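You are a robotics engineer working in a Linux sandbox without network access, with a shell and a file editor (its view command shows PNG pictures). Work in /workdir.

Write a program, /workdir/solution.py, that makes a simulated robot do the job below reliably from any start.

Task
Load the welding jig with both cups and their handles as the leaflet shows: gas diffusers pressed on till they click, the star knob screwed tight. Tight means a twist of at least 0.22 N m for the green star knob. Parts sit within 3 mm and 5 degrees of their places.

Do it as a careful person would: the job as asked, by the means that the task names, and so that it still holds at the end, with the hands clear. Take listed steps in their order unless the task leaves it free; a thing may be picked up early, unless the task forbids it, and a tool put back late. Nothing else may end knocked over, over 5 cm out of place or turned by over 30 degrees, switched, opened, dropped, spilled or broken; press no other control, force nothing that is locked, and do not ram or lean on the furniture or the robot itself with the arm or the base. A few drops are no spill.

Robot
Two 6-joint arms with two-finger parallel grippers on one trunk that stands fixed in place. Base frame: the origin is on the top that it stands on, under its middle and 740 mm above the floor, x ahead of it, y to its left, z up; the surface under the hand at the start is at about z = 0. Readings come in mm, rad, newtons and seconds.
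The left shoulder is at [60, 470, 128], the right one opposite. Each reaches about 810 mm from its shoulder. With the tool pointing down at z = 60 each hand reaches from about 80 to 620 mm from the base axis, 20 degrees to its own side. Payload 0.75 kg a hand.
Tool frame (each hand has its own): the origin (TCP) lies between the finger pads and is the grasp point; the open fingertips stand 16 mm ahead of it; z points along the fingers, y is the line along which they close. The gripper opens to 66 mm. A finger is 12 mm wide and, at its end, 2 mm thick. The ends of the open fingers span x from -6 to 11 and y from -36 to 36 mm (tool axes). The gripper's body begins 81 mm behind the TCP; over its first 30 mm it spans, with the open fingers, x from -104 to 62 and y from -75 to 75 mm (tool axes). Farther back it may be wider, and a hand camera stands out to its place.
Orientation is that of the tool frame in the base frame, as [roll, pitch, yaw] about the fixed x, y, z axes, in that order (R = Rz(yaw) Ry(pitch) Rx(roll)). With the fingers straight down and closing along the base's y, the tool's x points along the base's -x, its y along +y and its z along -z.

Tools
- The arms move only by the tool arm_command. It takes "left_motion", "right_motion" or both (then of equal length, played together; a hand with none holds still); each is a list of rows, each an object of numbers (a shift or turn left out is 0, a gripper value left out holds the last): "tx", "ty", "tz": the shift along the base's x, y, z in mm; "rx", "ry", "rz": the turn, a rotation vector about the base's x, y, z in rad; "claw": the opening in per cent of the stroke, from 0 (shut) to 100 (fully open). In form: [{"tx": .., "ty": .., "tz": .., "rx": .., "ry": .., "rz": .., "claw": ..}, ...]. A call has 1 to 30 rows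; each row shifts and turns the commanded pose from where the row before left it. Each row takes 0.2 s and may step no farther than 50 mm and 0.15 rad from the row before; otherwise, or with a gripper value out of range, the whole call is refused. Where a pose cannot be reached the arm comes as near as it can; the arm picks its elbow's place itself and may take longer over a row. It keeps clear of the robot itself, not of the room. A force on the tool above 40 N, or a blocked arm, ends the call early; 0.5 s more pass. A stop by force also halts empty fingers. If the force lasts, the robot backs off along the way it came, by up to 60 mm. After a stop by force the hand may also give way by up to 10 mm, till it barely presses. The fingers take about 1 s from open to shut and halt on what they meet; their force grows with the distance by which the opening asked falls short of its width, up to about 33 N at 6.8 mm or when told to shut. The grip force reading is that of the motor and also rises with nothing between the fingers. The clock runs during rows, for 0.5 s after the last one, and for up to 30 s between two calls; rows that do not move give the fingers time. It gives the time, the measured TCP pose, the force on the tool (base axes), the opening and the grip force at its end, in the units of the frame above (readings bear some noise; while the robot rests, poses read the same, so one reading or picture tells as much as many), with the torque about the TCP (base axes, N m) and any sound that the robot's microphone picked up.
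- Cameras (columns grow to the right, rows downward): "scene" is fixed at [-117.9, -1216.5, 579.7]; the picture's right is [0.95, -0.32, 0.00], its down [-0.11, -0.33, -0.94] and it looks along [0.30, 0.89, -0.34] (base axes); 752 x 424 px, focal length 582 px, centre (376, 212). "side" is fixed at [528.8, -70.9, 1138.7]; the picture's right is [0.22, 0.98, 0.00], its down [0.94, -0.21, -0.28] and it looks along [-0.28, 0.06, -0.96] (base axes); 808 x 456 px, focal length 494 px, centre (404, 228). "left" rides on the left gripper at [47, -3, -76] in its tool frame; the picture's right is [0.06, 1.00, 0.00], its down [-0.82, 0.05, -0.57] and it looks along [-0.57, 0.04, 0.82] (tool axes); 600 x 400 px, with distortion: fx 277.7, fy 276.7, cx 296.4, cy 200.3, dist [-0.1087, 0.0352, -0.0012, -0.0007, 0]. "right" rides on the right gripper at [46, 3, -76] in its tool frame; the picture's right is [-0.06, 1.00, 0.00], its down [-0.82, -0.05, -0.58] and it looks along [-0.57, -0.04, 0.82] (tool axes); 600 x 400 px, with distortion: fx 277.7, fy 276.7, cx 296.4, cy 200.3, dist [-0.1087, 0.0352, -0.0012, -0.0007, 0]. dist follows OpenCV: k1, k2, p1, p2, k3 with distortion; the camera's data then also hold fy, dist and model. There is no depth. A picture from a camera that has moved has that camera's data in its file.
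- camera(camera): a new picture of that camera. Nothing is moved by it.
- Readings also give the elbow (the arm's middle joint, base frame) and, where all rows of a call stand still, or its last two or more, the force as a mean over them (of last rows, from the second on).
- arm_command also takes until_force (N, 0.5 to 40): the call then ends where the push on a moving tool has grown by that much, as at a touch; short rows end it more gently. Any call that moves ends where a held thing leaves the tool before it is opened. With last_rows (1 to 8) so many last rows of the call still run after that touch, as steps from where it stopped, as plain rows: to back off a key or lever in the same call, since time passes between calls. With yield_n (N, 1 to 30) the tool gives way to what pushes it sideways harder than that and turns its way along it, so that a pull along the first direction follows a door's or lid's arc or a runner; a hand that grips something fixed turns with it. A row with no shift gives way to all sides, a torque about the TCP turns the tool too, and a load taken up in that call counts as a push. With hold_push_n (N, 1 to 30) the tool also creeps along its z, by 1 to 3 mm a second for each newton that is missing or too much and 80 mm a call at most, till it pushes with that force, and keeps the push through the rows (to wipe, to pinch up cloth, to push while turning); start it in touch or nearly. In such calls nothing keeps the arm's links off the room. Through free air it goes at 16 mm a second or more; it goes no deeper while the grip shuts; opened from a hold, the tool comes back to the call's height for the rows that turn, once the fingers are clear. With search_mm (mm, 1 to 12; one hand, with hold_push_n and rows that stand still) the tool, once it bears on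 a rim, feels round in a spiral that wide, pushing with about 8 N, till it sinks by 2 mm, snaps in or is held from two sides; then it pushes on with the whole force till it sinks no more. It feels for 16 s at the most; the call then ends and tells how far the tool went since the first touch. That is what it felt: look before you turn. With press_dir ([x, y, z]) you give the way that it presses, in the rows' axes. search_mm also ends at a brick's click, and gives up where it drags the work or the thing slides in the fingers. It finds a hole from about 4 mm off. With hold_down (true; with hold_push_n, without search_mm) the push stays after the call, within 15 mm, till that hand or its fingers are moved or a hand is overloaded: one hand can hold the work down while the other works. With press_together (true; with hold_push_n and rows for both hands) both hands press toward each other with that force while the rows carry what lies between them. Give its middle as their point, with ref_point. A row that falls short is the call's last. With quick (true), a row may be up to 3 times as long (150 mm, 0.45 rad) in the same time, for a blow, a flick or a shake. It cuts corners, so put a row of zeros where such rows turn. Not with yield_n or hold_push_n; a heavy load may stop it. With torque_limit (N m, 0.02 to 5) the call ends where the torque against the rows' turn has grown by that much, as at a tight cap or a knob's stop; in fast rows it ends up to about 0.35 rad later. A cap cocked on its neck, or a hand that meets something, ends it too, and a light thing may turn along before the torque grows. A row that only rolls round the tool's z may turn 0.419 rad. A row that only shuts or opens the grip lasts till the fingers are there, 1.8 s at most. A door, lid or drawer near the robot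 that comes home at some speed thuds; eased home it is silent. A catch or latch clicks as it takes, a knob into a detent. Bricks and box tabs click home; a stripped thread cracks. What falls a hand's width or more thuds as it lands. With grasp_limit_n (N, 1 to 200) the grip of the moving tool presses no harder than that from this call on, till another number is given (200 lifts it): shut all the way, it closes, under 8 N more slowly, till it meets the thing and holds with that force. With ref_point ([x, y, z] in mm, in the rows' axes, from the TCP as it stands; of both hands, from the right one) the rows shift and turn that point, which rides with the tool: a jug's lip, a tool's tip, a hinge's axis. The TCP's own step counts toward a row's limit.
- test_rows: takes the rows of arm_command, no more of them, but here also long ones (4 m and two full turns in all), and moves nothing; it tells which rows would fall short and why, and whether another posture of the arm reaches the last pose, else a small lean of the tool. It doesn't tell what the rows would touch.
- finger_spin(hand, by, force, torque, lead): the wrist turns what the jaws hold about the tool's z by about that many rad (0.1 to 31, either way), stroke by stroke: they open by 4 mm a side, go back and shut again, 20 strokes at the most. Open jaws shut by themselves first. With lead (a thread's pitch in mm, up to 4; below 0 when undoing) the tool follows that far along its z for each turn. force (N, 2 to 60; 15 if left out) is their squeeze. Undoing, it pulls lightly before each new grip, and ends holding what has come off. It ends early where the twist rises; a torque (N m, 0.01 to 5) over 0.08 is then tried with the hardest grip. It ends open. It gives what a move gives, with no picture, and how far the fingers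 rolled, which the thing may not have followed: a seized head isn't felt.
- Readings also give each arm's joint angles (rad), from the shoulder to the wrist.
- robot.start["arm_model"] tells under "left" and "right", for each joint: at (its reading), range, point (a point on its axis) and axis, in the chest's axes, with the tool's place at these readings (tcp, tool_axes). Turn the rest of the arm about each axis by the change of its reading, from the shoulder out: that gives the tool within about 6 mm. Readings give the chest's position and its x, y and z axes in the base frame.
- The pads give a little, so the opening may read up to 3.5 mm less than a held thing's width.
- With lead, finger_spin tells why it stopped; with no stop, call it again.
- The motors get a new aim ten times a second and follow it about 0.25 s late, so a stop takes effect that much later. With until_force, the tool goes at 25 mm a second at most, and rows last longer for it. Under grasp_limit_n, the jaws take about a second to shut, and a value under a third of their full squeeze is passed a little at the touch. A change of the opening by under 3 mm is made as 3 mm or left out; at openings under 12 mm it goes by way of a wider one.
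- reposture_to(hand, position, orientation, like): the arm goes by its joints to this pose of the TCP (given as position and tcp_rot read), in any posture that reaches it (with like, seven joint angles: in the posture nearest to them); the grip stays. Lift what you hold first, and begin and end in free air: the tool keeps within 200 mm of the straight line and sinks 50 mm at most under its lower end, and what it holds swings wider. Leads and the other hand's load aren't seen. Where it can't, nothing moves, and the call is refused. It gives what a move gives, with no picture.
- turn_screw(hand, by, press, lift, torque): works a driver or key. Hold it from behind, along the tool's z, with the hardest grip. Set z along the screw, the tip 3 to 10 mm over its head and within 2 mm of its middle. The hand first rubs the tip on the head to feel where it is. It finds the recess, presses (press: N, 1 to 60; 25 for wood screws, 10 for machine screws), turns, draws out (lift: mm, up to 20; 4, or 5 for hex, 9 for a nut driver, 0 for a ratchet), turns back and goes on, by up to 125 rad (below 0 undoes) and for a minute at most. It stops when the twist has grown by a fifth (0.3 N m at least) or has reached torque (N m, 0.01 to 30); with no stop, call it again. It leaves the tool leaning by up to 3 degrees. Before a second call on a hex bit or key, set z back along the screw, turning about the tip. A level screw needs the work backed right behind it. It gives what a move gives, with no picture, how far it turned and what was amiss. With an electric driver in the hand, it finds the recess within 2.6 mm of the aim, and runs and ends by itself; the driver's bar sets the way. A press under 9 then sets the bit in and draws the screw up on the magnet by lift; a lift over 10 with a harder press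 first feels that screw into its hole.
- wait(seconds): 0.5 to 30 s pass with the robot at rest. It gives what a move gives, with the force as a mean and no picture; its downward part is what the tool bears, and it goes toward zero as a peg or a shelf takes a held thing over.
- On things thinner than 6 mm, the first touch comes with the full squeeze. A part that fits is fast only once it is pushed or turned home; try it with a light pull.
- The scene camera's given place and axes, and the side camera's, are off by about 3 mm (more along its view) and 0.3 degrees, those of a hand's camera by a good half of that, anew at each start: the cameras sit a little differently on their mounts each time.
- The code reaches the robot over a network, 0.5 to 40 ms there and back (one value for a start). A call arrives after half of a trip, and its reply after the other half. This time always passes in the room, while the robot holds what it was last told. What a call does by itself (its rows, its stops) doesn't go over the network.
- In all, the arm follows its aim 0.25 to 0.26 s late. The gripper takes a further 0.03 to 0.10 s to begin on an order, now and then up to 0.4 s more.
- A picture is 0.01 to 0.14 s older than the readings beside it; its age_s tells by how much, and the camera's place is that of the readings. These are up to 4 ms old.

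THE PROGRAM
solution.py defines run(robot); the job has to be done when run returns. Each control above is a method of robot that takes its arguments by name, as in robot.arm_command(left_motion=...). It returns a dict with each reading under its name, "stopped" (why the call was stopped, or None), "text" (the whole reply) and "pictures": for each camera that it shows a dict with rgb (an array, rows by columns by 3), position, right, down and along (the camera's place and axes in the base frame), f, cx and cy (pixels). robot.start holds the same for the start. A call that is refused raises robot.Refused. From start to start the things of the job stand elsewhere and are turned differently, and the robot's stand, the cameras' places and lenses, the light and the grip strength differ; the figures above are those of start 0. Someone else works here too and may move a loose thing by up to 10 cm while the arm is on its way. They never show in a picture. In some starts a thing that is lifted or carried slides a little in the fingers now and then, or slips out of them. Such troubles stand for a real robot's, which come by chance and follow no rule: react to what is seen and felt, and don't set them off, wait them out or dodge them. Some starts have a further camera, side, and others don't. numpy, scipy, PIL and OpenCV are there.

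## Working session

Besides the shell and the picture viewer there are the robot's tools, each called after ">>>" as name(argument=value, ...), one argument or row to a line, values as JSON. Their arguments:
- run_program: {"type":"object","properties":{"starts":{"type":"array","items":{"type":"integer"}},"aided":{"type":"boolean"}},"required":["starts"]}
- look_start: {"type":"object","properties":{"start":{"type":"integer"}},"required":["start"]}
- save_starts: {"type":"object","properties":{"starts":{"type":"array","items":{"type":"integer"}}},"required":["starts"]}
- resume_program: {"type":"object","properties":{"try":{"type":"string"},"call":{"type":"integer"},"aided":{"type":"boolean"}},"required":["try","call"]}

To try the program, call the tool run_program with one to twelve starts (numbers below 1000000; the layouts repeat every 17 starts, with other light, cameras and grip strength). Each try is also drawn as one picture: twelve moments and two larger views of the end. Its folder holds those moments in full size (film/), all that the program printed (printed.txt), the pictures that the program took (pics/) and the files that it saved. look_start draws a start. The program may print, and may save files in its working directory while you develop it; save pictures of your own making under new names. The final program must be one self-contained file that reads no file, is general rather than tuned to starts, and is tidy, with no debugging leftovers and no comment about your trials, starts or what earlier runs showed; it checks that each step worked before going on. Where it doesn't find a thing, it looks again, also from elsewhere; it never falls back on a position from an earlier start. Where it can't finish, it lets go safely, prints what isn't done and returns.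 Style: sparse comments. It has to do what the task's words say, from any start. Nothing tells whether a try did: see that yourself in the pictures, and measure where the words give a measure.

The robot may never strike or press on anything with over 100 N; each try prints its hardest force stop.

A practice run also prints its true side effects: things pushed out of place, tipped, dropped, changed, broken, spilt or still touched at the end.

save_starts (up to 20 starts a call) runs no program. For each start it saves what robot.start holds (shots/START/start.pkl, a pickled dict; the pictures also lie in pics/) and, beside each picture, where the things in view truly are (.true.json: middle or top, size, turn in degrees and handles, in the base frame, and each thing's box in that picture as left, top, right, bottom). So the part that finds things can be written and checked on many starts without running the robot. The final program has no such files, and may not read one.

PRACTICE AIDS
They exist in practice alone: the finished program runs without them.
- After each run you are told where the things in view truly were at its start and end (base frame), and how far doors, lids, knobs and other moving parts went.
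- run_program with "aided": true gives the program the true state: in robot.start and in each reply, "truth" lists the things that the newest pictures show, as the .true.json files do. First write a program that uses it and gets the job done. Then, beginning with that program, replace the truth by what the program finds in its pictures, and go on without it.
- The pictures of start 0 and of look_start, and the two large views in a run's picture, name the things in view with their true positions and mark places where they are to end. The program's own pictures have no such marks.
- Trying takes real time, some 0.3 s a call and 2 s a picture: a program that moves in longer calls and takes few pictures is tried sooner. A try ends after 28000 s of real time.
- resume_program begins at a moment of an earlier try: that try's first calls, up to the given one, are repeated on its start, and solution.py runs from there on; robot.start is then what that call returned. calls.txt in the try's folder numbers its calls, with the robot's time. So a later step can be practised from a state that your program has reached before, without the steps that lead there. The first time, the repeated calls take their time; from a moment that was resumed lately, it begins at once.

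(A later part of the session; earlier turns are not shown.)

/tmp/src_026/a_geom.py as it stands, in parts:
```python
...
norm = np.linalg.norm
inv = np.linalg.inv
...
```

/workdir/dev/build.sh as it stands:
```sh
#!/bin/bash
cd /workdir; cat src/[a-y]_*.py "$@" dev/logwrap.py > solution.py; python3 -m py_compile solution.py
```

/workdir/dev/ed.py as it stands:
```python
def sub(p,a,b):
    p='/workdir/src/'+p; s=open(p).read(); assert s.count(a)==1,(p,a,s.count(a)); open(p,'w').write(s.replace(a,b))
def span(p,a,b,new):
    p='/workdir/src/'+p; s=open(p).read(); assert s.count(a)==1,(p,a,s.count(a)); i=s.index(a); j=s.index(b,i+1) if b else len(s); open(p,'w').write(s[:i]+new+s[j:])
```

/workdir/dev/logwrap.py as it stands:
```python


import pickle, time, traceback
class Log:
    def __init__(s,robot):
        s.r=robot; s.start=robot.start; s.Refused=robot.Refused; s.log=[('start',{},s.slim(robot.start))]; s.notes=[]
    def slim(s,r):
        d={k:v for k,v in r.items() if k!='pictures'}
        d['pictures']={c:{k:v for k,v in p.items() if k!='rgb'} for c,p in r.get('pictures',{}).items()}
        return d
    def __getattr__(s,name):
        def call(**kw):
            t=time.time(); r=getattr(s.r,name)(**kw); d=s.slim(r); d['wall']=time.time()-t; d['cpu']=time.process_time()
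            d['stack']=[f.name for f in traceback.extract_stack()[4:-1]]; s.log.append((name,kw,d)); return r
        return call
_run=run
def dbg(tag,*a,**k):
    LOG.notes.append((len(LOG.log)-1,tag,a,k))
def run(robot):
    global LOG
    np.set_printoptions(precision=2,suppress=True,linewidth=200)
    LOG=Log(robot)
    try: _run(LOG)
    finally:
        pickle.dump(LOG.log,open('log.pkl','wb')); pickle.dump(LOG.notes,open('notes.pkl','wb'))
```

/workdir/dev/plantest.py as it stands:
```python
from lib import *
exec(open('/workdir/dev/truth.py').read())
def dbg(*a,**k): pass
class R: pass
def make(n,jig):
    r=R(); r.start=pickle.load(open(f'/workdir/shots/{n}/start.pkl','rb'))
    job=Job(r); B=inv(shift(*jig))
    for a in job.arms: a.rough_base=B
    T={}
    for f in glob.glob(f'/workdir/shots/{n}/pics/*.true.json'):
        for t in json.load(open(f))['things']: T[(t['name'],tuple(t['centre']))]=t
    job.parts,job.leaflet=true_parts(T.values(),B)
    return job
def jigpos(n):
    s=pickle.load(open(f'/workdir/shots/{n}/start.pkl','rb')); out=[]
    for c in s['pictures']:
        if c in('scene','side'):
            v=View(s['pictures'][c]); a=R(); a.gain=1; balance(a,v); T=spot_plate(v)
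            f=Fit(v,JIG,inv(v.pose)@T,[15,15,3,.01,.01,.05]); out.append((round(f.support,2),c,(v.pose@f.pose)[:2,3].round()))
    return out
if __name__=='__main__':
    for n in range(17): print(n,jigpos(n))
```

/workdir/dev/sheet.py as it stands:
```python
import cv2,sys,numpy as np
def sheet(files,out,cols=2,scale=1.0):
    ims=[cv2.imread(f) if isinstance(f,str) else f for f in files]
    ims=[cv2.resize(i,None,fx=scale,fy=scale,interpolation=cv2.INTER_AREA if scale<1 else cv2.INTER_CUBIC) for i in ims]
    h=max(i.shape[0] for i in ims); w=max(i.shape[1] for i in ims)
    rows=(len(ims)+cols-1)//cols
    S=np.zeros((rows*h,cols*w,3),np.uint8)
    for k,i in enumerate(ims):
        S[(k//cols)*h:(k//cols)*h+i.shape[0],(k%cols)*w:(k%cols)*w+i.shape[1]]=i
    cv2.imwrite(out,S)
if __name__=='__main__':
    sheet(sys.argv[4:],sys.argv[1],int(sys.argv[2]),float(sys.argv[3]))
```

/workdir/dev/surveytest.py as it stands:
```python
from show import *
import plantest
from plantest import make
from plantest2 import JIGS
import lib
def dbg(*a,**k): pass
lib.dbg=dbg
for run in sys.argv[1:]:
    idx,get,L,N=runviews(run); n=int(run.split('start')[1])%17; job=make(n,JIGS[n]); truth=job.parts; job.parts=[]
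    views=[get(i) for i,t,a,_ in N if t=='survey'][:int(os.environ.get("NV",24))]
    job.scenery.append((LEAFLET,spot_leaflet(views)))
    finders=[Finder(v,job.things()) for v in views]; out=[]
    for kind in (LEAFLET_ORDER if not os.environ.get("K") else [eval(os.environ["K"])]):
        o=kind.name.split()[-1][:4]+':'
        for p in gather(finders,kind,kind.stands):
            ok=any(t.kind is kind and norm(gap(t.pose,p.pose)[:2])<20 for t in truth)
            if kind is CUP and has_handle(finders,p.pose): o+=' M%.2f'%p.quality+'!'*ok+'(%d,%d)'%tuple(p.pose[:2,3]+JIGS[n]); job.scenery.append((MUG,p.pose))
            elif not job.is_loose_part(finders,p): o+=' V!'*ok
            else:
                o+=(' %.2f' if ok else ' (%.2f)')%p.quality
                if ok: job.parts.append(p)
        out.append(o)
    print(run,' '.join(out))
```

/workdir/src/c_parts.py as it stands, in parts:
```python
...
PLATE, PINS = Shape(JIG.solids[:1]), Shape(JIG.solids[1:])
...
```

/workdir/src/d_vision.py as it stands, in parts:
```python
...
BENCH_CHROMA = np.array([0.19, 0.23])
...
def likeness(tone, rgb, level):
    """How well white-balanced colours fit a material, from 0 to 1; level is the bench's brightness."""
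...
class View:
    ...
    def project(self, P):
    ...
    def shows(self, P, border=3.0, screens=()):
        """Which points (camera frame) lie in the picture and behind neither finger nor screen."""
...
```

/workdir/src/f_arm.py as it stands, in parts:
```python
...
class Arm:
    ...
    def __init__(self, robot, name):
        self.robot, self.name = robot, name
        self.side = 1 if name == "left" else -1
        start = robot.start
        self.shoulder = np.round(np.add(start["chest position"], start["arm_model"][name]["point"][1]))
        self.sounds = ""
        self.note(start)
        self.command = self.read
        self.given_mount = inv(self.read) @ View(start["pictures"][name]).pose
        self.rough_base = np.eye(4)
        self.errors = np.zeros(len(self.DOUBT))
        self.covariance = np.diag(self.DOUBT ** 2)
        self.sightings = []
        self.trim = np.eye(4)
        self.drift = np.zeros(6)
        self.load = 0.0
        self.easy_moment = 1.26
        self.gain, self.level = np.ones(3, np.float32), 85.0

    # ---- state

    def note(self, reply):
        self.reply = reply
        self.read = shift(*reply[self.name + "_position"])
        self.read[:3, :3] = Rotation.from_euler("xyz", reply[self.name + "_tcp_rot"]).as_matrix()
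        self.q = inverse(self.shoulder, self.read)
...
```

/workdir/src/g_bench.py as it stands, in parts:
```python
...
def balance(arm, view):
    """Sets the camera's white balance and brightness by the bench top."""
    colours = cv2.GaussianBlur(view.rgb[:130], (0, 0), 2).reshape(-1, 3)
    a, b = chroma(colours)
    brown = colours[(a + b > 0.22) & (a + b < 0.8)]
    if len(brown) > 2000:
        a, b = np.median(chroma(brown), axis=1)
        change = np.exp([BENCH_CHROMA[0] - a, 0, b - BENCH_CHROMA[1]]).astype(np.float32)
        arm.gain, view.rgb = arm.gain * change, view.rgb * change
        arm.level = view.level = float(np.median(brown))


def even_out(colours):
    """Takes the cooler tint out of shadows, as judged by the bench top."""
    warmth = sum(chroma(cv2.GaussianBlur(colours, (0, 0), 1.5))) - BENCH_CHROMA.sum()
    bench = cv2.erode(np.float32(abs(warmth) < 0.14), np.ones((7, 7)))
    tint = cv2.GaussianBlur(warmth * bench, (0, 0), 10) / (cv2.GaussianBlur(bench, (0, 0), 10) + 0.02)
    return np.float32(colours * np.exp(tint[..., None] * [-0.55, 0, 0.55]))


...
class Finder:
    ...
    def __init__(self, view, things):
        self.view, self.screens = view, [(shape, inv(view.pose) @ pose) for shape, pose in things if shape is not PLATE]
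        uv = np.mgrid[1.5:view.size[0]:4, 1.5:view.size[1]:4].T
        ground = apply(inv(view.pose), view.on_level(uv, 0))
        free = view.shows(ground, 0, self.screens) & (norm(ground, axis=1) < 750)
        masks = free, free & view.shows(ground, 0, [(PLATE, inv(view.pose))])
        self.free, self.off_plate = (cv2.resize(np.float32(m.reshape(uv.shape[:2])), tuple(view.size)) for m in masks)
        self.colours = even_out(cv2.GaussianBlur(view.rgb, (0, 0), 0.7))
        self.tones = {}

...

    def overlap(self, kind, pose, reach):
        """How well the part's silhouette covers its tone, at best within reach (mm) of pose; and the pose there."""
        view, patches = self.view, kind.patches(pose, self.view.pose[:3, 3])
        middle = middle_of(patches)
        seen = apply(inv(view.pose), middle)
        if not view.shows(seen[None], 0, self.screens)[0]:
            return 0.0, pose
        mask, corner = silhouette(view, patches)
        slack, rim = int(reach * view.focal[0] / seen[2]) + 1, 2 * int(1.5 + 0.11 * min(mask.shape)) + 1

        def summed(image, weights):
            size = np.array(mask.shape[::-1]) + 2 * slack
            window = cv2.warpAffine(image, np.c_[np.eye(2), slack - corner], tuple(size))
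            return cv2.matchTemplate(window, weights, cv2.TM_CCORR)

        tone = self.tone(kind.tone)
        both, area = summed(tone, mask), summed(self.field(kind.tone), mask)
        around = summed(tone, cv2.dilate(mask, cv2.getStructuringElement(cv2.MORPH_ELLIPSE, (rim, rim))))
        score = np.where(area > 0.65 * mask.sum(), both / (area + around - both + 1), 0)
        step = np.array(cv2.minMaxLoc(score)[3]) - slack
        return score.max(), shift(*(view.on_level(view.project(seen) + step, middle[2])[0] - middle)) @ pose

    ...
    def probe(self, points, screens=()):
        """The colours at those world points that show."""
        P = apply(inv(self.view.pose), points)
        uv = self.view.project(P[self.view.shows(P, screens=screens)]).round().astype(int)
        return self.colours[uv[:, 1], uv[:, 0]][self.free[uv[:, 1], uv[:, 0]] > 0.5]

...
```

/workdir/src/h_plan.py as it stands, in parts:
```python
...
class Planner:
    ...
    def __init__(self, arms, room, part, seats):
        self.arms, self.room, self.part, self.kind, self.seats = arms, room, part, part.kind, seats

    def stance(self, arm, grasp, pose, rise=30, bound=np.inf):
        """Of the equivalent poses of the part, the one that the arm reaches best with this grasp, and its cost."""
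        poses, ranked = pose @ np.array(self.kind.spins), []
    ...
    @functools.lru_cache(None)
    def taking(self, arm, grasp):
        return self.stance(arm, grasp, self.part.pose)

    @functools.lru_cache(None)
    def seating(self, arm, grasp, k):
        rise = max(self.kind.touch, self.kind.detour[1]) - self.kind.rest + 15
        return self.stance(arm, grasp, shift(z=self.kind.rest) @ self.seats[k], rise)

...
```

```bash
cd /workdir; cat src/d_vision.py src/b_shapes.py
```

```text
# ---------------------------------------------------------------- vision

BENCH_CHROMA = np.array([0.19, 0.23])


def chroma(rgb):
    logs = np.log(rgb + 8.0)
    return logs[..., 0] - logs[..., 1], logs[..., 1] - logs[..., 2]


def likeness(tone, rgb, level):
    """How well white-balanced colours fit a material, from 0 to 1; level is the bench's brightness."""
    a, b = chroma(rgb)
    light = rgb.mean(-1) / level
    if tone == "red":
        return ramp(a - 0.8 * np.maximum(b, 0), 0.2, 0.6)
    if tone == "green":
        return ramp(-a, 0.1, 0.5) * ramp(b, 0.0, 0.25)
    if tone == "blue":
        return ramp(-a - b, 0.15, 0.6) * ramp(-b, 0.0, 0.15)
    if tone == "copper":
        return ramp(a + 0.5 * b, 0.45, 0.8) * ramp(a - 0.3 * b, 0.1, 0.25) * ramp(b - 0.4 * a, -0.05, 0.15)
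    if tone == "brass":
        return ramp(b, 0.3, 0.55) * ramp(a - 0.25 * b, 0.42, 0.28) * ramp(a, -0.1, 0.05)
    if tone == "plate":
        return ramp(a + b, 0.4, 0.2) * ramp(a + b, -0.4, -0.2) * ramp(light, 0.4, 0.9)
    if tone == "bench":
        return ramp(np.hypot(a - BENCH_CHROMA[0], b - BENCH_CHROMA[1]), 0.15, 0.08) * ramp(light, 0.4, 0.6)
    if tone == "paper":
        return ramp(a + b, 0.4, 0.25) * ramp(light, 1.3, 1.7)
    if tone == "grey":
        return ramp(a + b, 0.42, 0.22) * ramp(a + b, -0.4, -0.2) * ramp(a, -0.3, -0.15)
    if tone == "dark":
        return ramp(np.log(light + 0.05), 0.5, -1.3)
    raise ValueError(tone)


class View:
    """One picture with its camera; pose is the camera's place in the base frame."""

    def __init__(self, picture):
        self.rgb = picture["rgb"].astype(np.float32)
        self.size = np.array(self.rgb.shape[1::-1])
        self.focal = np.array([picture["f"], picture.get("fy", picture["f"])])
        self.centre = np.array([picture["cx"], picture["cy"]]) - 0.5
        self.dist = np.array(picture.get("dist", np.zeros(5)), float)
        self.pose = shift(*picture["position"])
        self.pose[:3, :3] = Rotation.from_matrix(np.c_[picture["right"], picture["down"], picture["along"]]).as_matrix()
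        self.level = 85.0
        self.screens = []

    def project(self, P):
        x, y = (P[..., i] / np.maximum(P[..., 2], 1.0) for i in (0, 1))
        k1, k2, p1, p2, _ = self.dist
        r2 = np.minimum(x * x + y * y, 4.0)
        k = 1 + k1 * r2 + k2 * r2 * r2
        u = x * k + 2 * p1 * x * y + p2 * (r2 + 2 * x * x)
        v = y * k + p1 * (r2 + 2 * y * y) + 2 * p2 * x * y
        return np.stack([u, v], -1) * self.focal + self.centre

    def on_level(self, uv, z):
        """World points at height z that show at these pixels."""
        K = np.array([[self.focal[0], 0, self.centre[0]], [0, self.focal[1], self.centre[1]], [0, 0, 1]])
        xy = cv2.undistortPoints(np.reshape(uv, (-1, 1, 2)).astype(float), K, self.dist)[:, 0]
        rays = np.c_[xy, np.ones(len(xy))] @ self.pose[:3, :3].T
        return self.pose[:3, 3] + rays * (self.pose[2, 3] - z) / np.maximum(-rays[:, 2:], 0.01)

    def shows(self, P, border=3.0, screens=()):
        """Which points (camera frame) lie in the picture and behind neither finger nor screen."""
        uv = self.project(P)
        ok = (P[:, 2] > 0.4 * norm(P[:, :2], axis=1)) & ((uv > border) & (uv < self.size - 1 - border)).all(1)
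        for shape, T in [*self.screens, *screens]:
            if ok.any():
                back = inv(T)
                ok[ok] = ~shape.hides(back[:3, 3], apply(back, P[ok]), grow=1.0)
        return ok

    def sample(self, uv):
        uv = uv.astype(np.float32)
        return cv2.remap(self.rgb, uv[..., 0], uv[..., 1], cv2.INTER_LINEAR, borderMode=cv2.BORDER_REPLICATE)


class Trace:
    """The edges of a shape at pose T (camera frame), and the picture's evidence across each of them."""

    STEP = 0.5

    def __init__(self, view, shape, T, reach, screens=()):
        groups = shape.edges(inv(T)[:3, 3])
        e = np.vstack([rows for rows, _ in groups])
        tones = np.concatenate([np.full(len(rows), tone) for rows, tone in groups])
        seen = view.shows(apply(T, e[:, :3]), screens=screens)
        e, self.tones = e[seen], tones[seen]
        self.points = e[:, :3]
        self.uv = view.project(apply(T, self.points))
        if len(e) == 0:
            return
        slope = np.stack([view.project(apply(T, self.points + d)) - self.uv for d in np.eye(3) * 0.01], -1) * 100
        along = np.einsum("nij,nj->ni", slope, e[:, 3:6])
        pixels = norm(along, axis=1) + 1e-9
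        along /= pixels[:, None]
        self.normal = along[:, ::-1] * [1, -1]
        self.normal *= np.sign(np.einsum("ni,nij,nj->n", self.normal, slope, e[:, 6:9]))[:, None]
        g = np.einsum("ni,nij->nj", self.normal, slope)
        self.jacobian = np.c_[g, np.cross(self.points, g)]
        self.weight = np.minimum(pixels * e[:, 9], 6.0) / 6.0
        self.offsets = np.arange(-reach - 3, reach + 3.01, self.STEP)
        line = self.uv[:, None] + self.offsets[None, :, None] * self.normal[:, None]
        colours = sum(view.sample(line + k * along[:, None]) for k in (-1.2, 0, 1.2)) / 3
        colours = cv2.GaussianBlur(colours, (7, 1), 1.0)
        self.contrast = norm(np.gradient(colours, axis=1), axis=2) / (colours.mean(2) + 0.3 * view.level)
        self.slope = norm(np.gradient(colours, axis=1), axis=2)
        gate = np.full(self.contrast.shape, 0.7)
        for tone in set(self.tones):
            rows = self.tones == tone
            if tone == "ridge":
                half = int(np.clip(round(0.5 * np.median(norm(g, axis=1))), 1, 3))
                light = cv2.blur(colours[rows].mean(2), (2 * half - 1, 1))
                flanks = np.array([np.roll(light, way * (2 * half + 2), 1) for way in SIDES])
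                ridge = np.maximum(light - flanks.max(0), 0) / (light + 0.3 * view.level) * 0.6
                gleams = cv2.dilate(ridge, np.ones((1, 4 * half + 9))) > 0.025
                self.contrast[rows] = np.where(gleams, ridge, 0.4 * self.contrast[rows])
                self.slope[rows] = np.where(gleams, 2 * light - flanks.sum(0), self.slope[rows])
            elif tone != "any":
                fits = likeness(tone, colours[rows], view.level)
                gate[rows] = ramp(np.roll(fits, 4, 1) - np.roll(fits, -4, 1), 0.03, 0.3)
        self.evidence = (0.4 + 0.6 * gate) * ramp(self.contrast / (self.contrast + 0.05), 0.2, 0.8)
        self.evidence[:, :6] = self.evidence[:, -6:] = 0

    def peaks(self):
        """Offset and strength of the three best edge candidates across each point."""
        s = self.slope
        left, right = np.roll(s, 1, 1), np.roll(s, -1, 1)
        strength = np.where((s >= left) & (s > right), self.evidence, 0)
        at = self.offsets + self.STEP * 0.5 * (right - left) / np.maximum(2 * s - left - right, 1e-6)
        best = np.argsort(-strength, axis=1)[:, :3]
        return np.take_along_axis(at, best, 1).clip(-200, 200), np.take_along_axis(strength, best, 1)


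class Fit:
    """Pose of a shape in the camera frame. spread (6 x k) spans how far the guess may be off."""

    def __init__(self, view, shape, guess, spread, screens=(), tries=300):
        self.view, self.shape, self.guess, self.screens = view, shape, guess, screens
        self.spread = np.diag(spread) if np.ndim(spread) == 1 else spread
        self.pose, self.support, self.length, self.score, self.info = guess, 0.0, 0.0, -np.inf, np.zeros((6, 6))
        trace = Trace(view, shape, guess, 1, screens)
        if len(trace.uv) < 12:
            return
        reach = float(np.clip(2.5 * np.percentile(norm(trace.jacobian @ self.spread, axis=1), 80), 4, 45))
        for x in self.stage(np.zeros(self.spread.shape[1]), reach, tries):
            for narrower in [0.4 * reach] * (reach > 15) + [min(reach, 5), 3]:
                x = self.stage(x, narrower, tries // 2, last=narrower == 3)[0]

    def stage(self, x, reach, tries, last=False):
        """Searches reach pixels round the pose x; gives the best few distinct results."""
        trace = Trace(self.view, self.shape, self.guess @ from_twist(self.spread @ x), reach, self.screens)
        if len(trace.uv) < 12:
            return [x]
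        at, strength = trace.peaks()
        J = trace.jacobian @ self.spread
        metric = J.T @ J / len(J)
        starts = np.zeros((1, len(x)))
        if reach > 5:
            scatter = np.linalg.cholesky(inv(np.eye(len(x)) + metric / (0.6 * reach) ** 2))
            starts = np.vstack([starts, np.random.default_rng(0).normal(size=(tries, len(x))) @ scatter.T * 1.2])
            miss = at[None] - (starts @ J.T)[..., None]
            score = (strength / (1 + (miss / (0.15 * reach)) ** 2)).max(2) @ trace.weight
            starts = starts[np.r_[0, np.argsort(-score)[:8]]]
        widths = np.geomspace(max(0.25 * reach, 1.0), 0.7, 8 if reach > 5 else 4)
        runs = sorted((self.descend(J, at, strength, trace.weight, x, dx, widths) for dx in starts), key=lambda r: -r[0])
        score, dx, weight, miss = runs[0]
        if last and score > self.score:
            self.score, self.pose = score, self.guess @ from_twist(self.spread @ (x + dx))
            self.trace, self.hit = trace, (np.abs(miss) < 1.2) & (weight > 0.05 * trace.weight)
            self.length = 6 * trace.weight.sum()
            self.support = trace.weight[self.hit].sum() / trace.weight.sum()
            self.info = trace.jacobian.T @ (trace.jacobian * weight[:, None])
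        distinct = []
        for other, dx, _, _ in runs:
            if other >= score - 0.3 * abs(score) and all((dx - d) @ metric @ (dx - d) > 4 for d in distinct):
                distinct.append(dx)
        return [x + dx for dx in distinct[:3]]

    def share_of(self, tone):
        """How much of the fitted shape's face shows this tone."""
        P = apply(self.pose, self.shape.skin(2.5))
        uv = self.view.project(P[self.view.shows(P, screens=self.screens)])
        return likeness(tone, self.view.sample(uv[None]), self.view.level).mean() if len(uv) else 0.0

    @staticmethod
    def descend(J, at, strength, length, x, dx, widths):
        rows = np.arange(len(J))
        for width in widths:
            miss = at - (J @ dx)[:, None]
            pull = strength / (1 + (miss / width) ** 2) ** 2
            best = pull.argmax(1)
            miss, weight = miss[rows, best], pull[rows, best] * length * (0.7 / width) ** 2
            dx = dx + np.linalg.solve(J.T @ (J * weight[:, None]) + np.eye(len(x)), J.T @ (weight * miss) - x - dx)
        return weight.sum() - 0.5 * (x + dx) @ (x + dx), dx, weight, miss


# ---------------------------------------------------------------- shapes

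BEVEL = 0.2


class Solid:
    """A convex body, with points sampled along its edges."""

    def __init__(self, corners, tone=None, spacing=1.5):
        hull = ConvexHull(np.asarray(corners, float))
        self.corners, self.tone = hull.points[hull.vertices], tone
        self.planes = np.unique(hull.equations.round(5), axis=0)
        self.centre = (self.corners.min(0) + self.corners.max(0)) / 2
        self.radius = norm(self.corners - self.centre, axis=1).max()
        rows = []
        for face, k in np.argwhere(hull.neighbors > np.arange(len(hull.neighbors))[:, None]) if tone else ():
            n1, n2 = hull.equations[[face, hull.neighbors[face, k]], :3]
            if n1 @ n2 < 0.9999:
                a, b = hull.points[np.delete(hull.simplices[face], k)]
                length = norm(b - a)
                count = max(1, round(length / spacing))
                at = a + (np.arange(count)[:, None] + 0.5) / count * (b - a)
                rows.append(np.c_[at, np.tile(np.r_[(b - a) / length, n1, n2, length / count], (count, 1))])
        self.edges = np.vstack(rows) if rows else np.zeros((0, 13))
        self.sharp = (self.edges[:, 6:9] * self.edges[:, 9:12]).sum(1) < 0.5

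    def edges_from(self, eye):
        """The silhouette and the creases that face the eye, as rows of point, tangent, outward direction, length."""
        e = self.edges
        ray = eye - e[:, :3]
        ray /= norm(ray, axis=1)[:, None]
        a, b = (ray * e[:, 6:9]).sum(1), (ray * e[:, 9:12]).sum(1)
        out = np.cross(e[:, 3:6], ray)
        out *= (np.sign((out * (e[:, 6:9] + e[:, 9:12])).sum(1) + 1e-9) / (norm(out, axis=1) + 1e-9))[:, None]
        rows = np.c_[e[:, :6], out, e[:, 12]]
        rows[self.sharp, :3] -= BEVEL / 2 * (e[self.sharp, 6:9] + e[self.sharp, 9:12])
        return rows[(a > 0) != (b > 0)], rows[(a > 0.12) & (b > 0.12) & self.sharp]

    def hides(self, eye, P, grow=0.0, far=1.0):
        """Which sight lines from eye to P (prolonged far times) pass through the body."""
        ray, to = P - eye, self.centre - eye
        near = to @ to - (ray @ to) ** 2 / (ray * ray).sum(1) < (self.radius + 2 * abs(grow)) ** 2
        if near.any():
            slope = ray[near] @ self.planes[:, :3].T + 1e-12
            t = (grow - self.planes[:, :3] @ eye - self.planes[:, 3]) / slope
            near[near] = np.where(slope < 0, t, 0).max(1, initial=0) < np.where(slope > 0, t, far).min(1, initial=far)
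        return near

    def distance(self, P):
        return (P @ self.planes[:, :3].T + self.planes[:, 3]).max(1)

    def skin(self, spacing):
        points = []
        for a, b, c in self.corners[ConvexHull(self.corners).simplices]:
            count = int(2 * max(norm(b - a), norm(c - a)) / spacing) + 1
            u, v = np.array(np.tril_indices(count + 1))[:, :, None] / count
            points.append(a + (1 - u) * (b - a) + v * (c - a))
        return np.vstack(points)


def box(x, y, z, tone=None, spacing=1.5):
    return Solid(list(itertools.product(x, y, z)), tone, spacing)


def circle(r, z, at=(0, 0), count=None, phase=0.0):
    a = phase + np.linspace(0, 2 * np.pi, count or int(np.clip(4 * r, 28, 72)), endpoint=False)
    return np.c_[at[0] + r * np.cos(a), at[1] + r * np.sin(a), np.full(len(a), z)]


def lathe(profile, tone=None, at=(0, 0), count=None, phase=0.0):
    count = count or len(circle(max(r for r, _ in profile), 0))
    return Solid(np.vstack([circle(r, z, at, count, phase) for r, z in profile]), tone)


def ring(r, z, tone, at=(0, 0)):
    """A level circular edge on a part's face, such as the mouth of a hole."""
    out = circle(1, 0, count=len(circle(r, 0)))
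    length = np.full(len(out), 2 * np.pi * r / len(out))
    return np.c_[circle(r, z, at), np.cross(UP, out), out, length], tone


def border(x, y, z, tone):
    """A level rectangular edge, sampled sparsely so that its length does not outweigh finer marks."""
    rows = []
    for k, (out, half) in enumerate([(x, y), (y, x)] * 2):
        R = turn(z=k * np.pi / 2)[:3, :3]
        rows += [np.r_[R @ (out, along, z), R[:, 1], R[:, 0], 1.2] for along in np.arange(2 - half, half - 1, 4)]
    return np.array(rows), tone


class Shape:
    def __init__(self, solids, marks=()):
        self.solids, self.marks = list(solids), list(marks)
        self.corners = np.vstack([s.corners for s in self.solids])
        for solid, other in itertools.permutations(self.solids, 2):
            e = solid.edges
            for way in (0.2, -0.2):
                solid.sharp &= other.distance(e[:, :3] + way * (e[:, 6:9] - e[:, 9:12])) > 0

    @functools.lru_cache(None)
    def skin(self, spacing=4.0):
        """Points all over the surface."""
        points = np.vstack([self.corners, *(s.skin(spacing) for s in self.solids)])
        return points[np.unique(np.round(points / spacing), axis=0, return_index=True)[1]]

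    def distance(self, P):
        return np.min([s.distance(P) for s in self.solids], axis=0)

    def hides(self, eye, P, grow=0.0, far=1.0):
        return np.any([s.hides(eye, P, grow, far) for s in self.solids], axis=0)

    def edges(self, eye):
        """The edges that show from eye, as (rows, tone) pairs."""
        found = [(np.zeros((0, 10)), "any")]
        for solid in self.solids:
            if solid.tone:
                e, creases = solid.edges_from(eye)
                for other in self.solids:
                    if other is not solid and len(e):
                        far = 9.0 if other.tone == solid.tone else 1.0
                        e = e[~other.hides(eye, e[:, :3] + 0.9 * e[:, 6:9] + 0.01 * (eye - e[:, :3]), far=far)]
                found.append((e, solid.tone))
                if norm(eye - solid.centre) < 210:
                    found.append((creases[~self.hides(eye, creases[:, :3], -0.5)], "any"))
        for e, tone in self.marks:
            if eye[2] > e[0, 2] + 10:
                blurred = tone == "ridge" and norm(eye - e[:, :3].mean(0)) > 230
                found.append((e[~self.hides(eye, e[:, :3] + 0.5 * UP)], "grey" if blurred else tone))
        return found
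```

```bash
cd /workdir/dev && export OMP_NUM_THREADS=1 && cat lib.py; sed -n 1,32p show.py; grep -n "\.rgb\|\.free\b\|off_plate\|\.colours" ../src/*.py | cut -c1-170; cat > mem.sh <<'E'
python3 - "$@" <<'P'
import sys,resource,runpy,time
sys.argv=sys.argv[1:]; t=time.process_time(); runpy.run_path(sys.argv[0],run_name='__main__'); print('peak MB',resource.getrusage(resource.RUSAGE_SELF).ru_maxrss/1024,'cpu',time.process_time()-t)
P
E
bash mem.sh surveytest.py 038_start52
```

```text
import glob,json,pickle,sys,os,time
sys.path.insert(0,'/workdir/dev')
for f in sorted(glob.glob('/workdir/src/[a-y]_*.py')): exec(compile(open(f).read(),f,'exec'))
from sheet import sheet
from plot import plots
np.set_printoptions(precision=2,suppress=True,linewidth=200)
def load(png):
    d=json.load(open(png[:-4]+'.json')); d['rgb']=cv2.imread(png)[...,::-1].copy(); return d
def runpics(run):
    """(file, picture dict, last reading, truth) for each camera call"""
    L=pickle.load(open(run+'/log.pkl','rb'))
    fs=sorted((f for f in glob.glob(run+'/pics/*.png') if '/000_' not in f),key=lambda f:int(os.path.basename(f).split('_')[0])); out=[]; last=L[0][2]
    for name,kw,r in L[1:]:
        if name=='camera': out.append((fs[len(out)],kw['camera'],last,r.get('truth')))
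        elif 'left_position' in r: last=r
    return out
def readpose(r,side):
    T=shift(*r[side+'_position']); T[:3,:3]=Rotation.from_euler('xyz',r[side+'_tcp_rot']).as_matrix(); return T
def overlay(view,items,z=2,crop=None,text=None,size=None):
    """items: Fit | (shape,T) | points(camera frame)"""
    pts=[]
    for it in items:
        if isinstance(it,Fit):
            if hasattr(it,'trace'): pts+=[(u,(0,255,0) if h else (0,0,255)) for u,h in zip(view.project(apply(it.pose,it.trace.points)),it.hit)]
        elif isinstance(it,tuple): pts+=[(u,(255,255,0)) for u in Trace(view,it[0],it[1],1).uv]
        else: pts+=[(u,(255,0,255)) for u in view.project(it)]
    if crop=='auto' and pts:
        U=np.array([p[0] for p in pts]); c=(U.min(0)+U.max(0))/2; r=(U.max(0)-U.min(0)).max()/2+8; crop=(c[0]-r,c[1]-r,c[0]+r,c[1]+r)
    if crop is None or crop=='auto': crop=(0,0,*view.size)
    if size: z=size/(crop[2]-crop[0])
    M=np.array([[z,0,-z*crop[0]],[0,z,-z*crop[1]]],float)
    im=cv2.warpAffine(np.clip(view.rgb[...,::-1],0,255).astype('u1'),M,(round(z*(crop[2]-crop[0])),round(z*(crop[3]-crop[1]))),flags=cv2.INTER_CUBIC)
    for u,c in pts:
        if np.abs(u).max()<5000: cv2.circle(im,tuple(int(v) for v in np.round((M@np.r_[u,1])*16)),12,c,-1,cv2.LINE_AA,4)
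    if text: cv2.putText(im,text,(3,13),0,.42,(255,255,255),1,cv2.LINE_AA)
    return im
from lib import *
KINDS={k.name:k for k in LEAFLET_ORDER}
def runviews(run):
    run='/workdir/runs/'+run
    L=pickle.load(open(run+'/log.pkl','rb')); N=pickle.load(open(run+'/notes.pkl','rb'))
    fs=sorted((f for f in glob.glob(run+'/pics/*.png') if '/000_' not in f),key=lambda f:int(os.path.basename(f).split('_')[0]))
    idx=[i for i,c in enumerate(L) if c[0]=='camera']
    fs=fs[-len(idx):]
    files=dict(zip(idx,fs))
    def get(i):
        v=View(load(files[i])); v.notes=[(t,a) for j,t,a,k in N if j==i]; v.truth=L[i][2].get('truth'); v.name=L[i][1]['camera']
        for t,a in v.notes:
            if t=='view':
                v.pose,g,v.level,v.mount,v.opening,v.base=a; v.rgb*=g; v.screens=[(finger_screen(v.opening),inv(v.mount))]
        return v
    return idx,get,L,N
if __name__=='__main__':
    mode=sys.argv[1]; ims=[]
    for a in sys.argv[2:]:
        if 'start' in a: idx,get,L,N=runviews(a); continue
        for i in ([j for j in idx if int(a.split('-')[0])<=j<=int(a.split('-')[-1])]):
            v=get(i); fits=sorted([a for t,a in v.notes if t=='fit'],key=lambda a:a[1])
            items=[(KINDS[fits[-1][0]].shape,fits[-1][3])] if fits and 'f' in mode else []
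            if 'j' in mode: items.append(Fit(v,JIG,inv(v.pose),[1e-3]*3+[1e-5]*3))
            if 'h' in mode and fits: items.append(Fit(v,KINDS[fits[-1][0]].shape,fits[-1][3],[1e-3]*3+[1e-5]*3))
            txt='%d '%i+('%.2f'%fits[-1][1] if fits else '')
            ims.append(overlay(v,items,crop='auto',size=390,text=txt) if 'c' in mode else overlay(v,items,z=.66 if 's' in mode else 2 if 'b' in mode else 1,text=txt))
    sheet(ims,'/workdir/pics/s.png',min(len(ims),4 if 'c' in mode or 's' in mode else 3 if len(ims)>4 else 2))
../src/d_vision.py:42:        self.rgb = picture["rgb"].astype(np.float32)
../src/d_vision.py:43:        self.size = np.array(self.rgb.shape[1::-1])
../src/d_vision.py:80:        return cv2.remap(self.rgb, uv[..., 0], uv[..., 1], cv2.INTER_LINEAR, borderMode=cv2.BORDER_REPLICATE)
../src/f_arm.py:118:        view.rgb *= self.gain
../src/g_bench.py:12:    colours = cv2.GaussianBlur(view.rgb[:130], (0, 0), 2).reshape(-1, 3)
../src/g_bench.py:18:        arm.gain, view.rgb = arm.gain * change, view.rgb * change
../src/g_bench.py:95:        self.free, self.off_plate = (cv2.resize(np.float32(m.reshape(uv.shape[:2])), tuple(view.size)) for m in masks)
../src/g_bench.py:96:        self.colours = even_out(cv2.GaussianBlur(view.rgb, (0, 0), 0.7))
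../src/g_bench.py:100:        return self.off_plate if tone == "grey" else self.free
../src/g_bench.py:104:            self.tones[tone] = np.float32(likeness(tone, self.colours, self.view.level) * self.field(tone))
../src/g_bench.py:137:            on_bench = kind.tone != "grey" or self.tone("bench")[around].sum() > 0.2 * self.off_plate[around].sum()
../src/g_bench.py:175:        return self.colours[uv[:, 1], uv[:, 0]][self.free[uv[:, 1], uv[:, 0]] > 0.5]
038_start52 nest: 2.08 0.88 bloc: 2.55 1.86 diff: 1.80 1.54 (0.34) cup: 1.83 1.56 M1.30(670,268) M0.85(710,357) M0.78(671,457) M0.41(654,241) hand: 1.70 1.25 (0.44) (0.33) (0.31) (0.30) disc: 2.09 1.80 bar: 1.28 (0.39) coll: 2.02 knob: 1.40
peak MB 463.03515625 cpu 34.987222731
```

```bash
cd /workdir/dev && export OMP_NUM_THREADS=1 && python3 - <<'E'
from ed import *
sub('d_vision.py','''        self.rgb = picture["rgb"].astype(np.float32)
        self.size = np.array(self.rgb.shape[1::-1])''','''        self.pixels = picture["rgb"]
        self.size = np.array(self.pixels.shape[1::-1])''')
sub('d_vision.py','''        self.level = 85.0
        self.screens = []
''','''        self.gain, self.level = np.ones(3, np.float32), 85.0
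        self.screens = []

    @property
    @functools.lru_cache(4)
    def rgb(self):
        return np.float32(self.pixels)
''')
sub('d_vision.py','borderMode=cv2.BORDER_REPLICATE)','borderMode=cv2.BORDER_REPLICATE) * self.gain')
sub('f_arm.py','''        view.rgb *= self.gain
        view.level = self.level
''','''        view.gain, view.level = self.gain, self.level
''')
sub('g_bench.py','cv2.GaussianBlur(view.rgb[:130], (0, 0), 2)','cv2.GaussianBlur(view.rgb[:130] * view.gain, (0, 0), 2)')
sub('g_bench.py','''        change = np.exp([BENCH_CHROMA[0] - a, 0, b - BENCH_CHROMA[1]]).astype(np.float32)
        arm.gain, view.rgb = arm.gain * change, view.rgb * change
''','''        arm.gain = view.gain = np.float32(view.gain * np.exp([BENCH_CHROMA[0] - a, 0, b - BENCH_CHROMA[1]]))
''')
span('g_bench.py','        free = view.shows(ground, 0, self.screens) &','    def overlap(self','''        self.free = (view.shows(ground, 0, self.screens) & (norm(ground, axis=1) < 750)).reshape(uv.shape[:2])
        self.off_plate = self.free & view.shows(ground, 0, [(PLATE, inv(view.pose))]).reshape(uv.shape[:2])
        self.colours = np.float16(even_out(cv2.GaussianBlur(view.rgb * view.gain, (0, 0), 0.7)))

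    @functools.lru_cache(8)
    def field(self, tone):
        """Where in the picture a part of this tone could be made out."""
        return cv2.resize(np.float32(self.off_plate if tone == "grey" else self.free), tuple(self.view.size))

    @functools.lru_cache(8)
    def tone(self, tone):
        return np.float32(likeness(tone, np.float32(self.colours), self.view.level) * self.field(tone))

''')
sub('g_bench.py','0.2 * self.off_plate[around].sum()','0.2 * self.field("grey")[around].sum()')
sub('g_bench.py','''        uv = self.view.project(P[self.view.shows(P, screens=screens)]).round().astype(int)
        return self.colours[uv[:, 1], uv[:, 0]][self.free[uv[:, 1], uv[:, 0]] > 0.5]''','''        u, v = self.view.project(P[self.view.shows(P, screens=screens)]).round().astype(int).T
        return np.float32(self.colours[v, u][self.free[v // 4, u // 4]])''')
sub('g_bench.py','    return np.float32(colours * np.exp(tint[..., None] * [-0.55, 0, 0.55]))','    return colours * np.exp(tint[..., None] * np.float32([-0.55, 0, 0.55]))')
sub('h_plan.py','''part.kind, seats

''','''part.kind, seats
        self.taking, self.seating = map(functools.lru_cache(None), (self.taking, self.seating))

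''')
sub('h_plan.py','''    @functools.lru_cache(None)
    def taking''','''    def taking''')
sub('h_plan.py','''    @functools.lru_cache(None)
    def seating''','''    def seating''')
E
sed -i 's/v.rgb\*=g;/v.gain=g;/' show.py; bash mem.sh surveytest.py 038_start52 & bash mem.sh plantest2.py 2 13; wait; echo "from lib import *" > /tmp/nil.py; PYTHONPATH=. bash mem.sh /tmp/nil.py; cd ..; dev/build.sh
```

```text
038_start52 nest: 2.09 0.88 bloc: 2.55 1.86 diff: 1.80 1.54 (0.34) cup: 1.83 1.56 M1.30(670,268) M0.85(710,357) M0.78(671,457) M0.41(654,241) hand: 1.70 1.25 (0.44) (0.33) (0.31) disc: 2.09 1.81 bar: 1.28 (0.39) (0.31) coll: 2.02 (0.44) knob: 1.40
peak MB 195.5703125 cpu 35.715311299
 2 ne: r1.0[0.29 0.97] l1.0[0.70 0.96] bl: l4.0 l9.5>(-122,-72) r1.9 di: r1.7 l1.8 cu: l0.1 r0.1 ha: r3.1 l4.2 di: r0.0 l0.0 ba: r0.1[0.54 1.19] co: r4.2 kn: r0.8 0.34 21s
13 ne: r0.9[1.13 0.79] l2.8[1.06 1.29] bl: r0.6 l2.7 di: r1.6 l6.1 cu: r0.4 r2.1 ha: l3.8 r5.4>(78,-238) r2.1 di: r0.0 r1.4 ba: l12.9>(-146,272)[1.35 1.09] r3.6[1.30 0.76] co: r2.4 kn: r0.1 0.67 18s
peak MB 198.75 cpu 38.466706027Traceback (most recent call last):
  File "<stdin>", line 2, in <module>
  File "<frozen runpy>", line 294, in run_path
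  File "<frozen runpy>", line 98, in _run_module_code
  File "<frozen runpy>", line 88, in _run_code
  File "/tmp/nil.py", line 1, in <module>
    from lib import *
  File "/workdir/dev/lib.py", line 3, in <module>
    for f in sorted(glob.glob('/workdir/src/[a-y]_*.py')): exec(compile(open(f).read(),f,'exec'))
                                                           ~~~~^^^^^^^^^^^^^^^^^^^^^^^^^^^^^^^^^^
  File "/workdir/src/a_geom.py", line 12, in <module>
    import cv2
ModuleNotFoundError: No module named 'cv2'
```

```bash
cd /workdir && sed -i "s/        pickle.dump(LOG.log,/        import resource; dbg('memory',resource.getrusage(resource.RUSAGE_SELF).ru_maxrss\/1024,time.process_time()); pickle.dump(LOG.log,/" dev/logwrap.py && dev/build.sh && rm -rf runs/00[0-9]_* runs/01[0-7]_* runs/039_start6[2-9] runs/039_start7[01]
```

```text
(no output)
```

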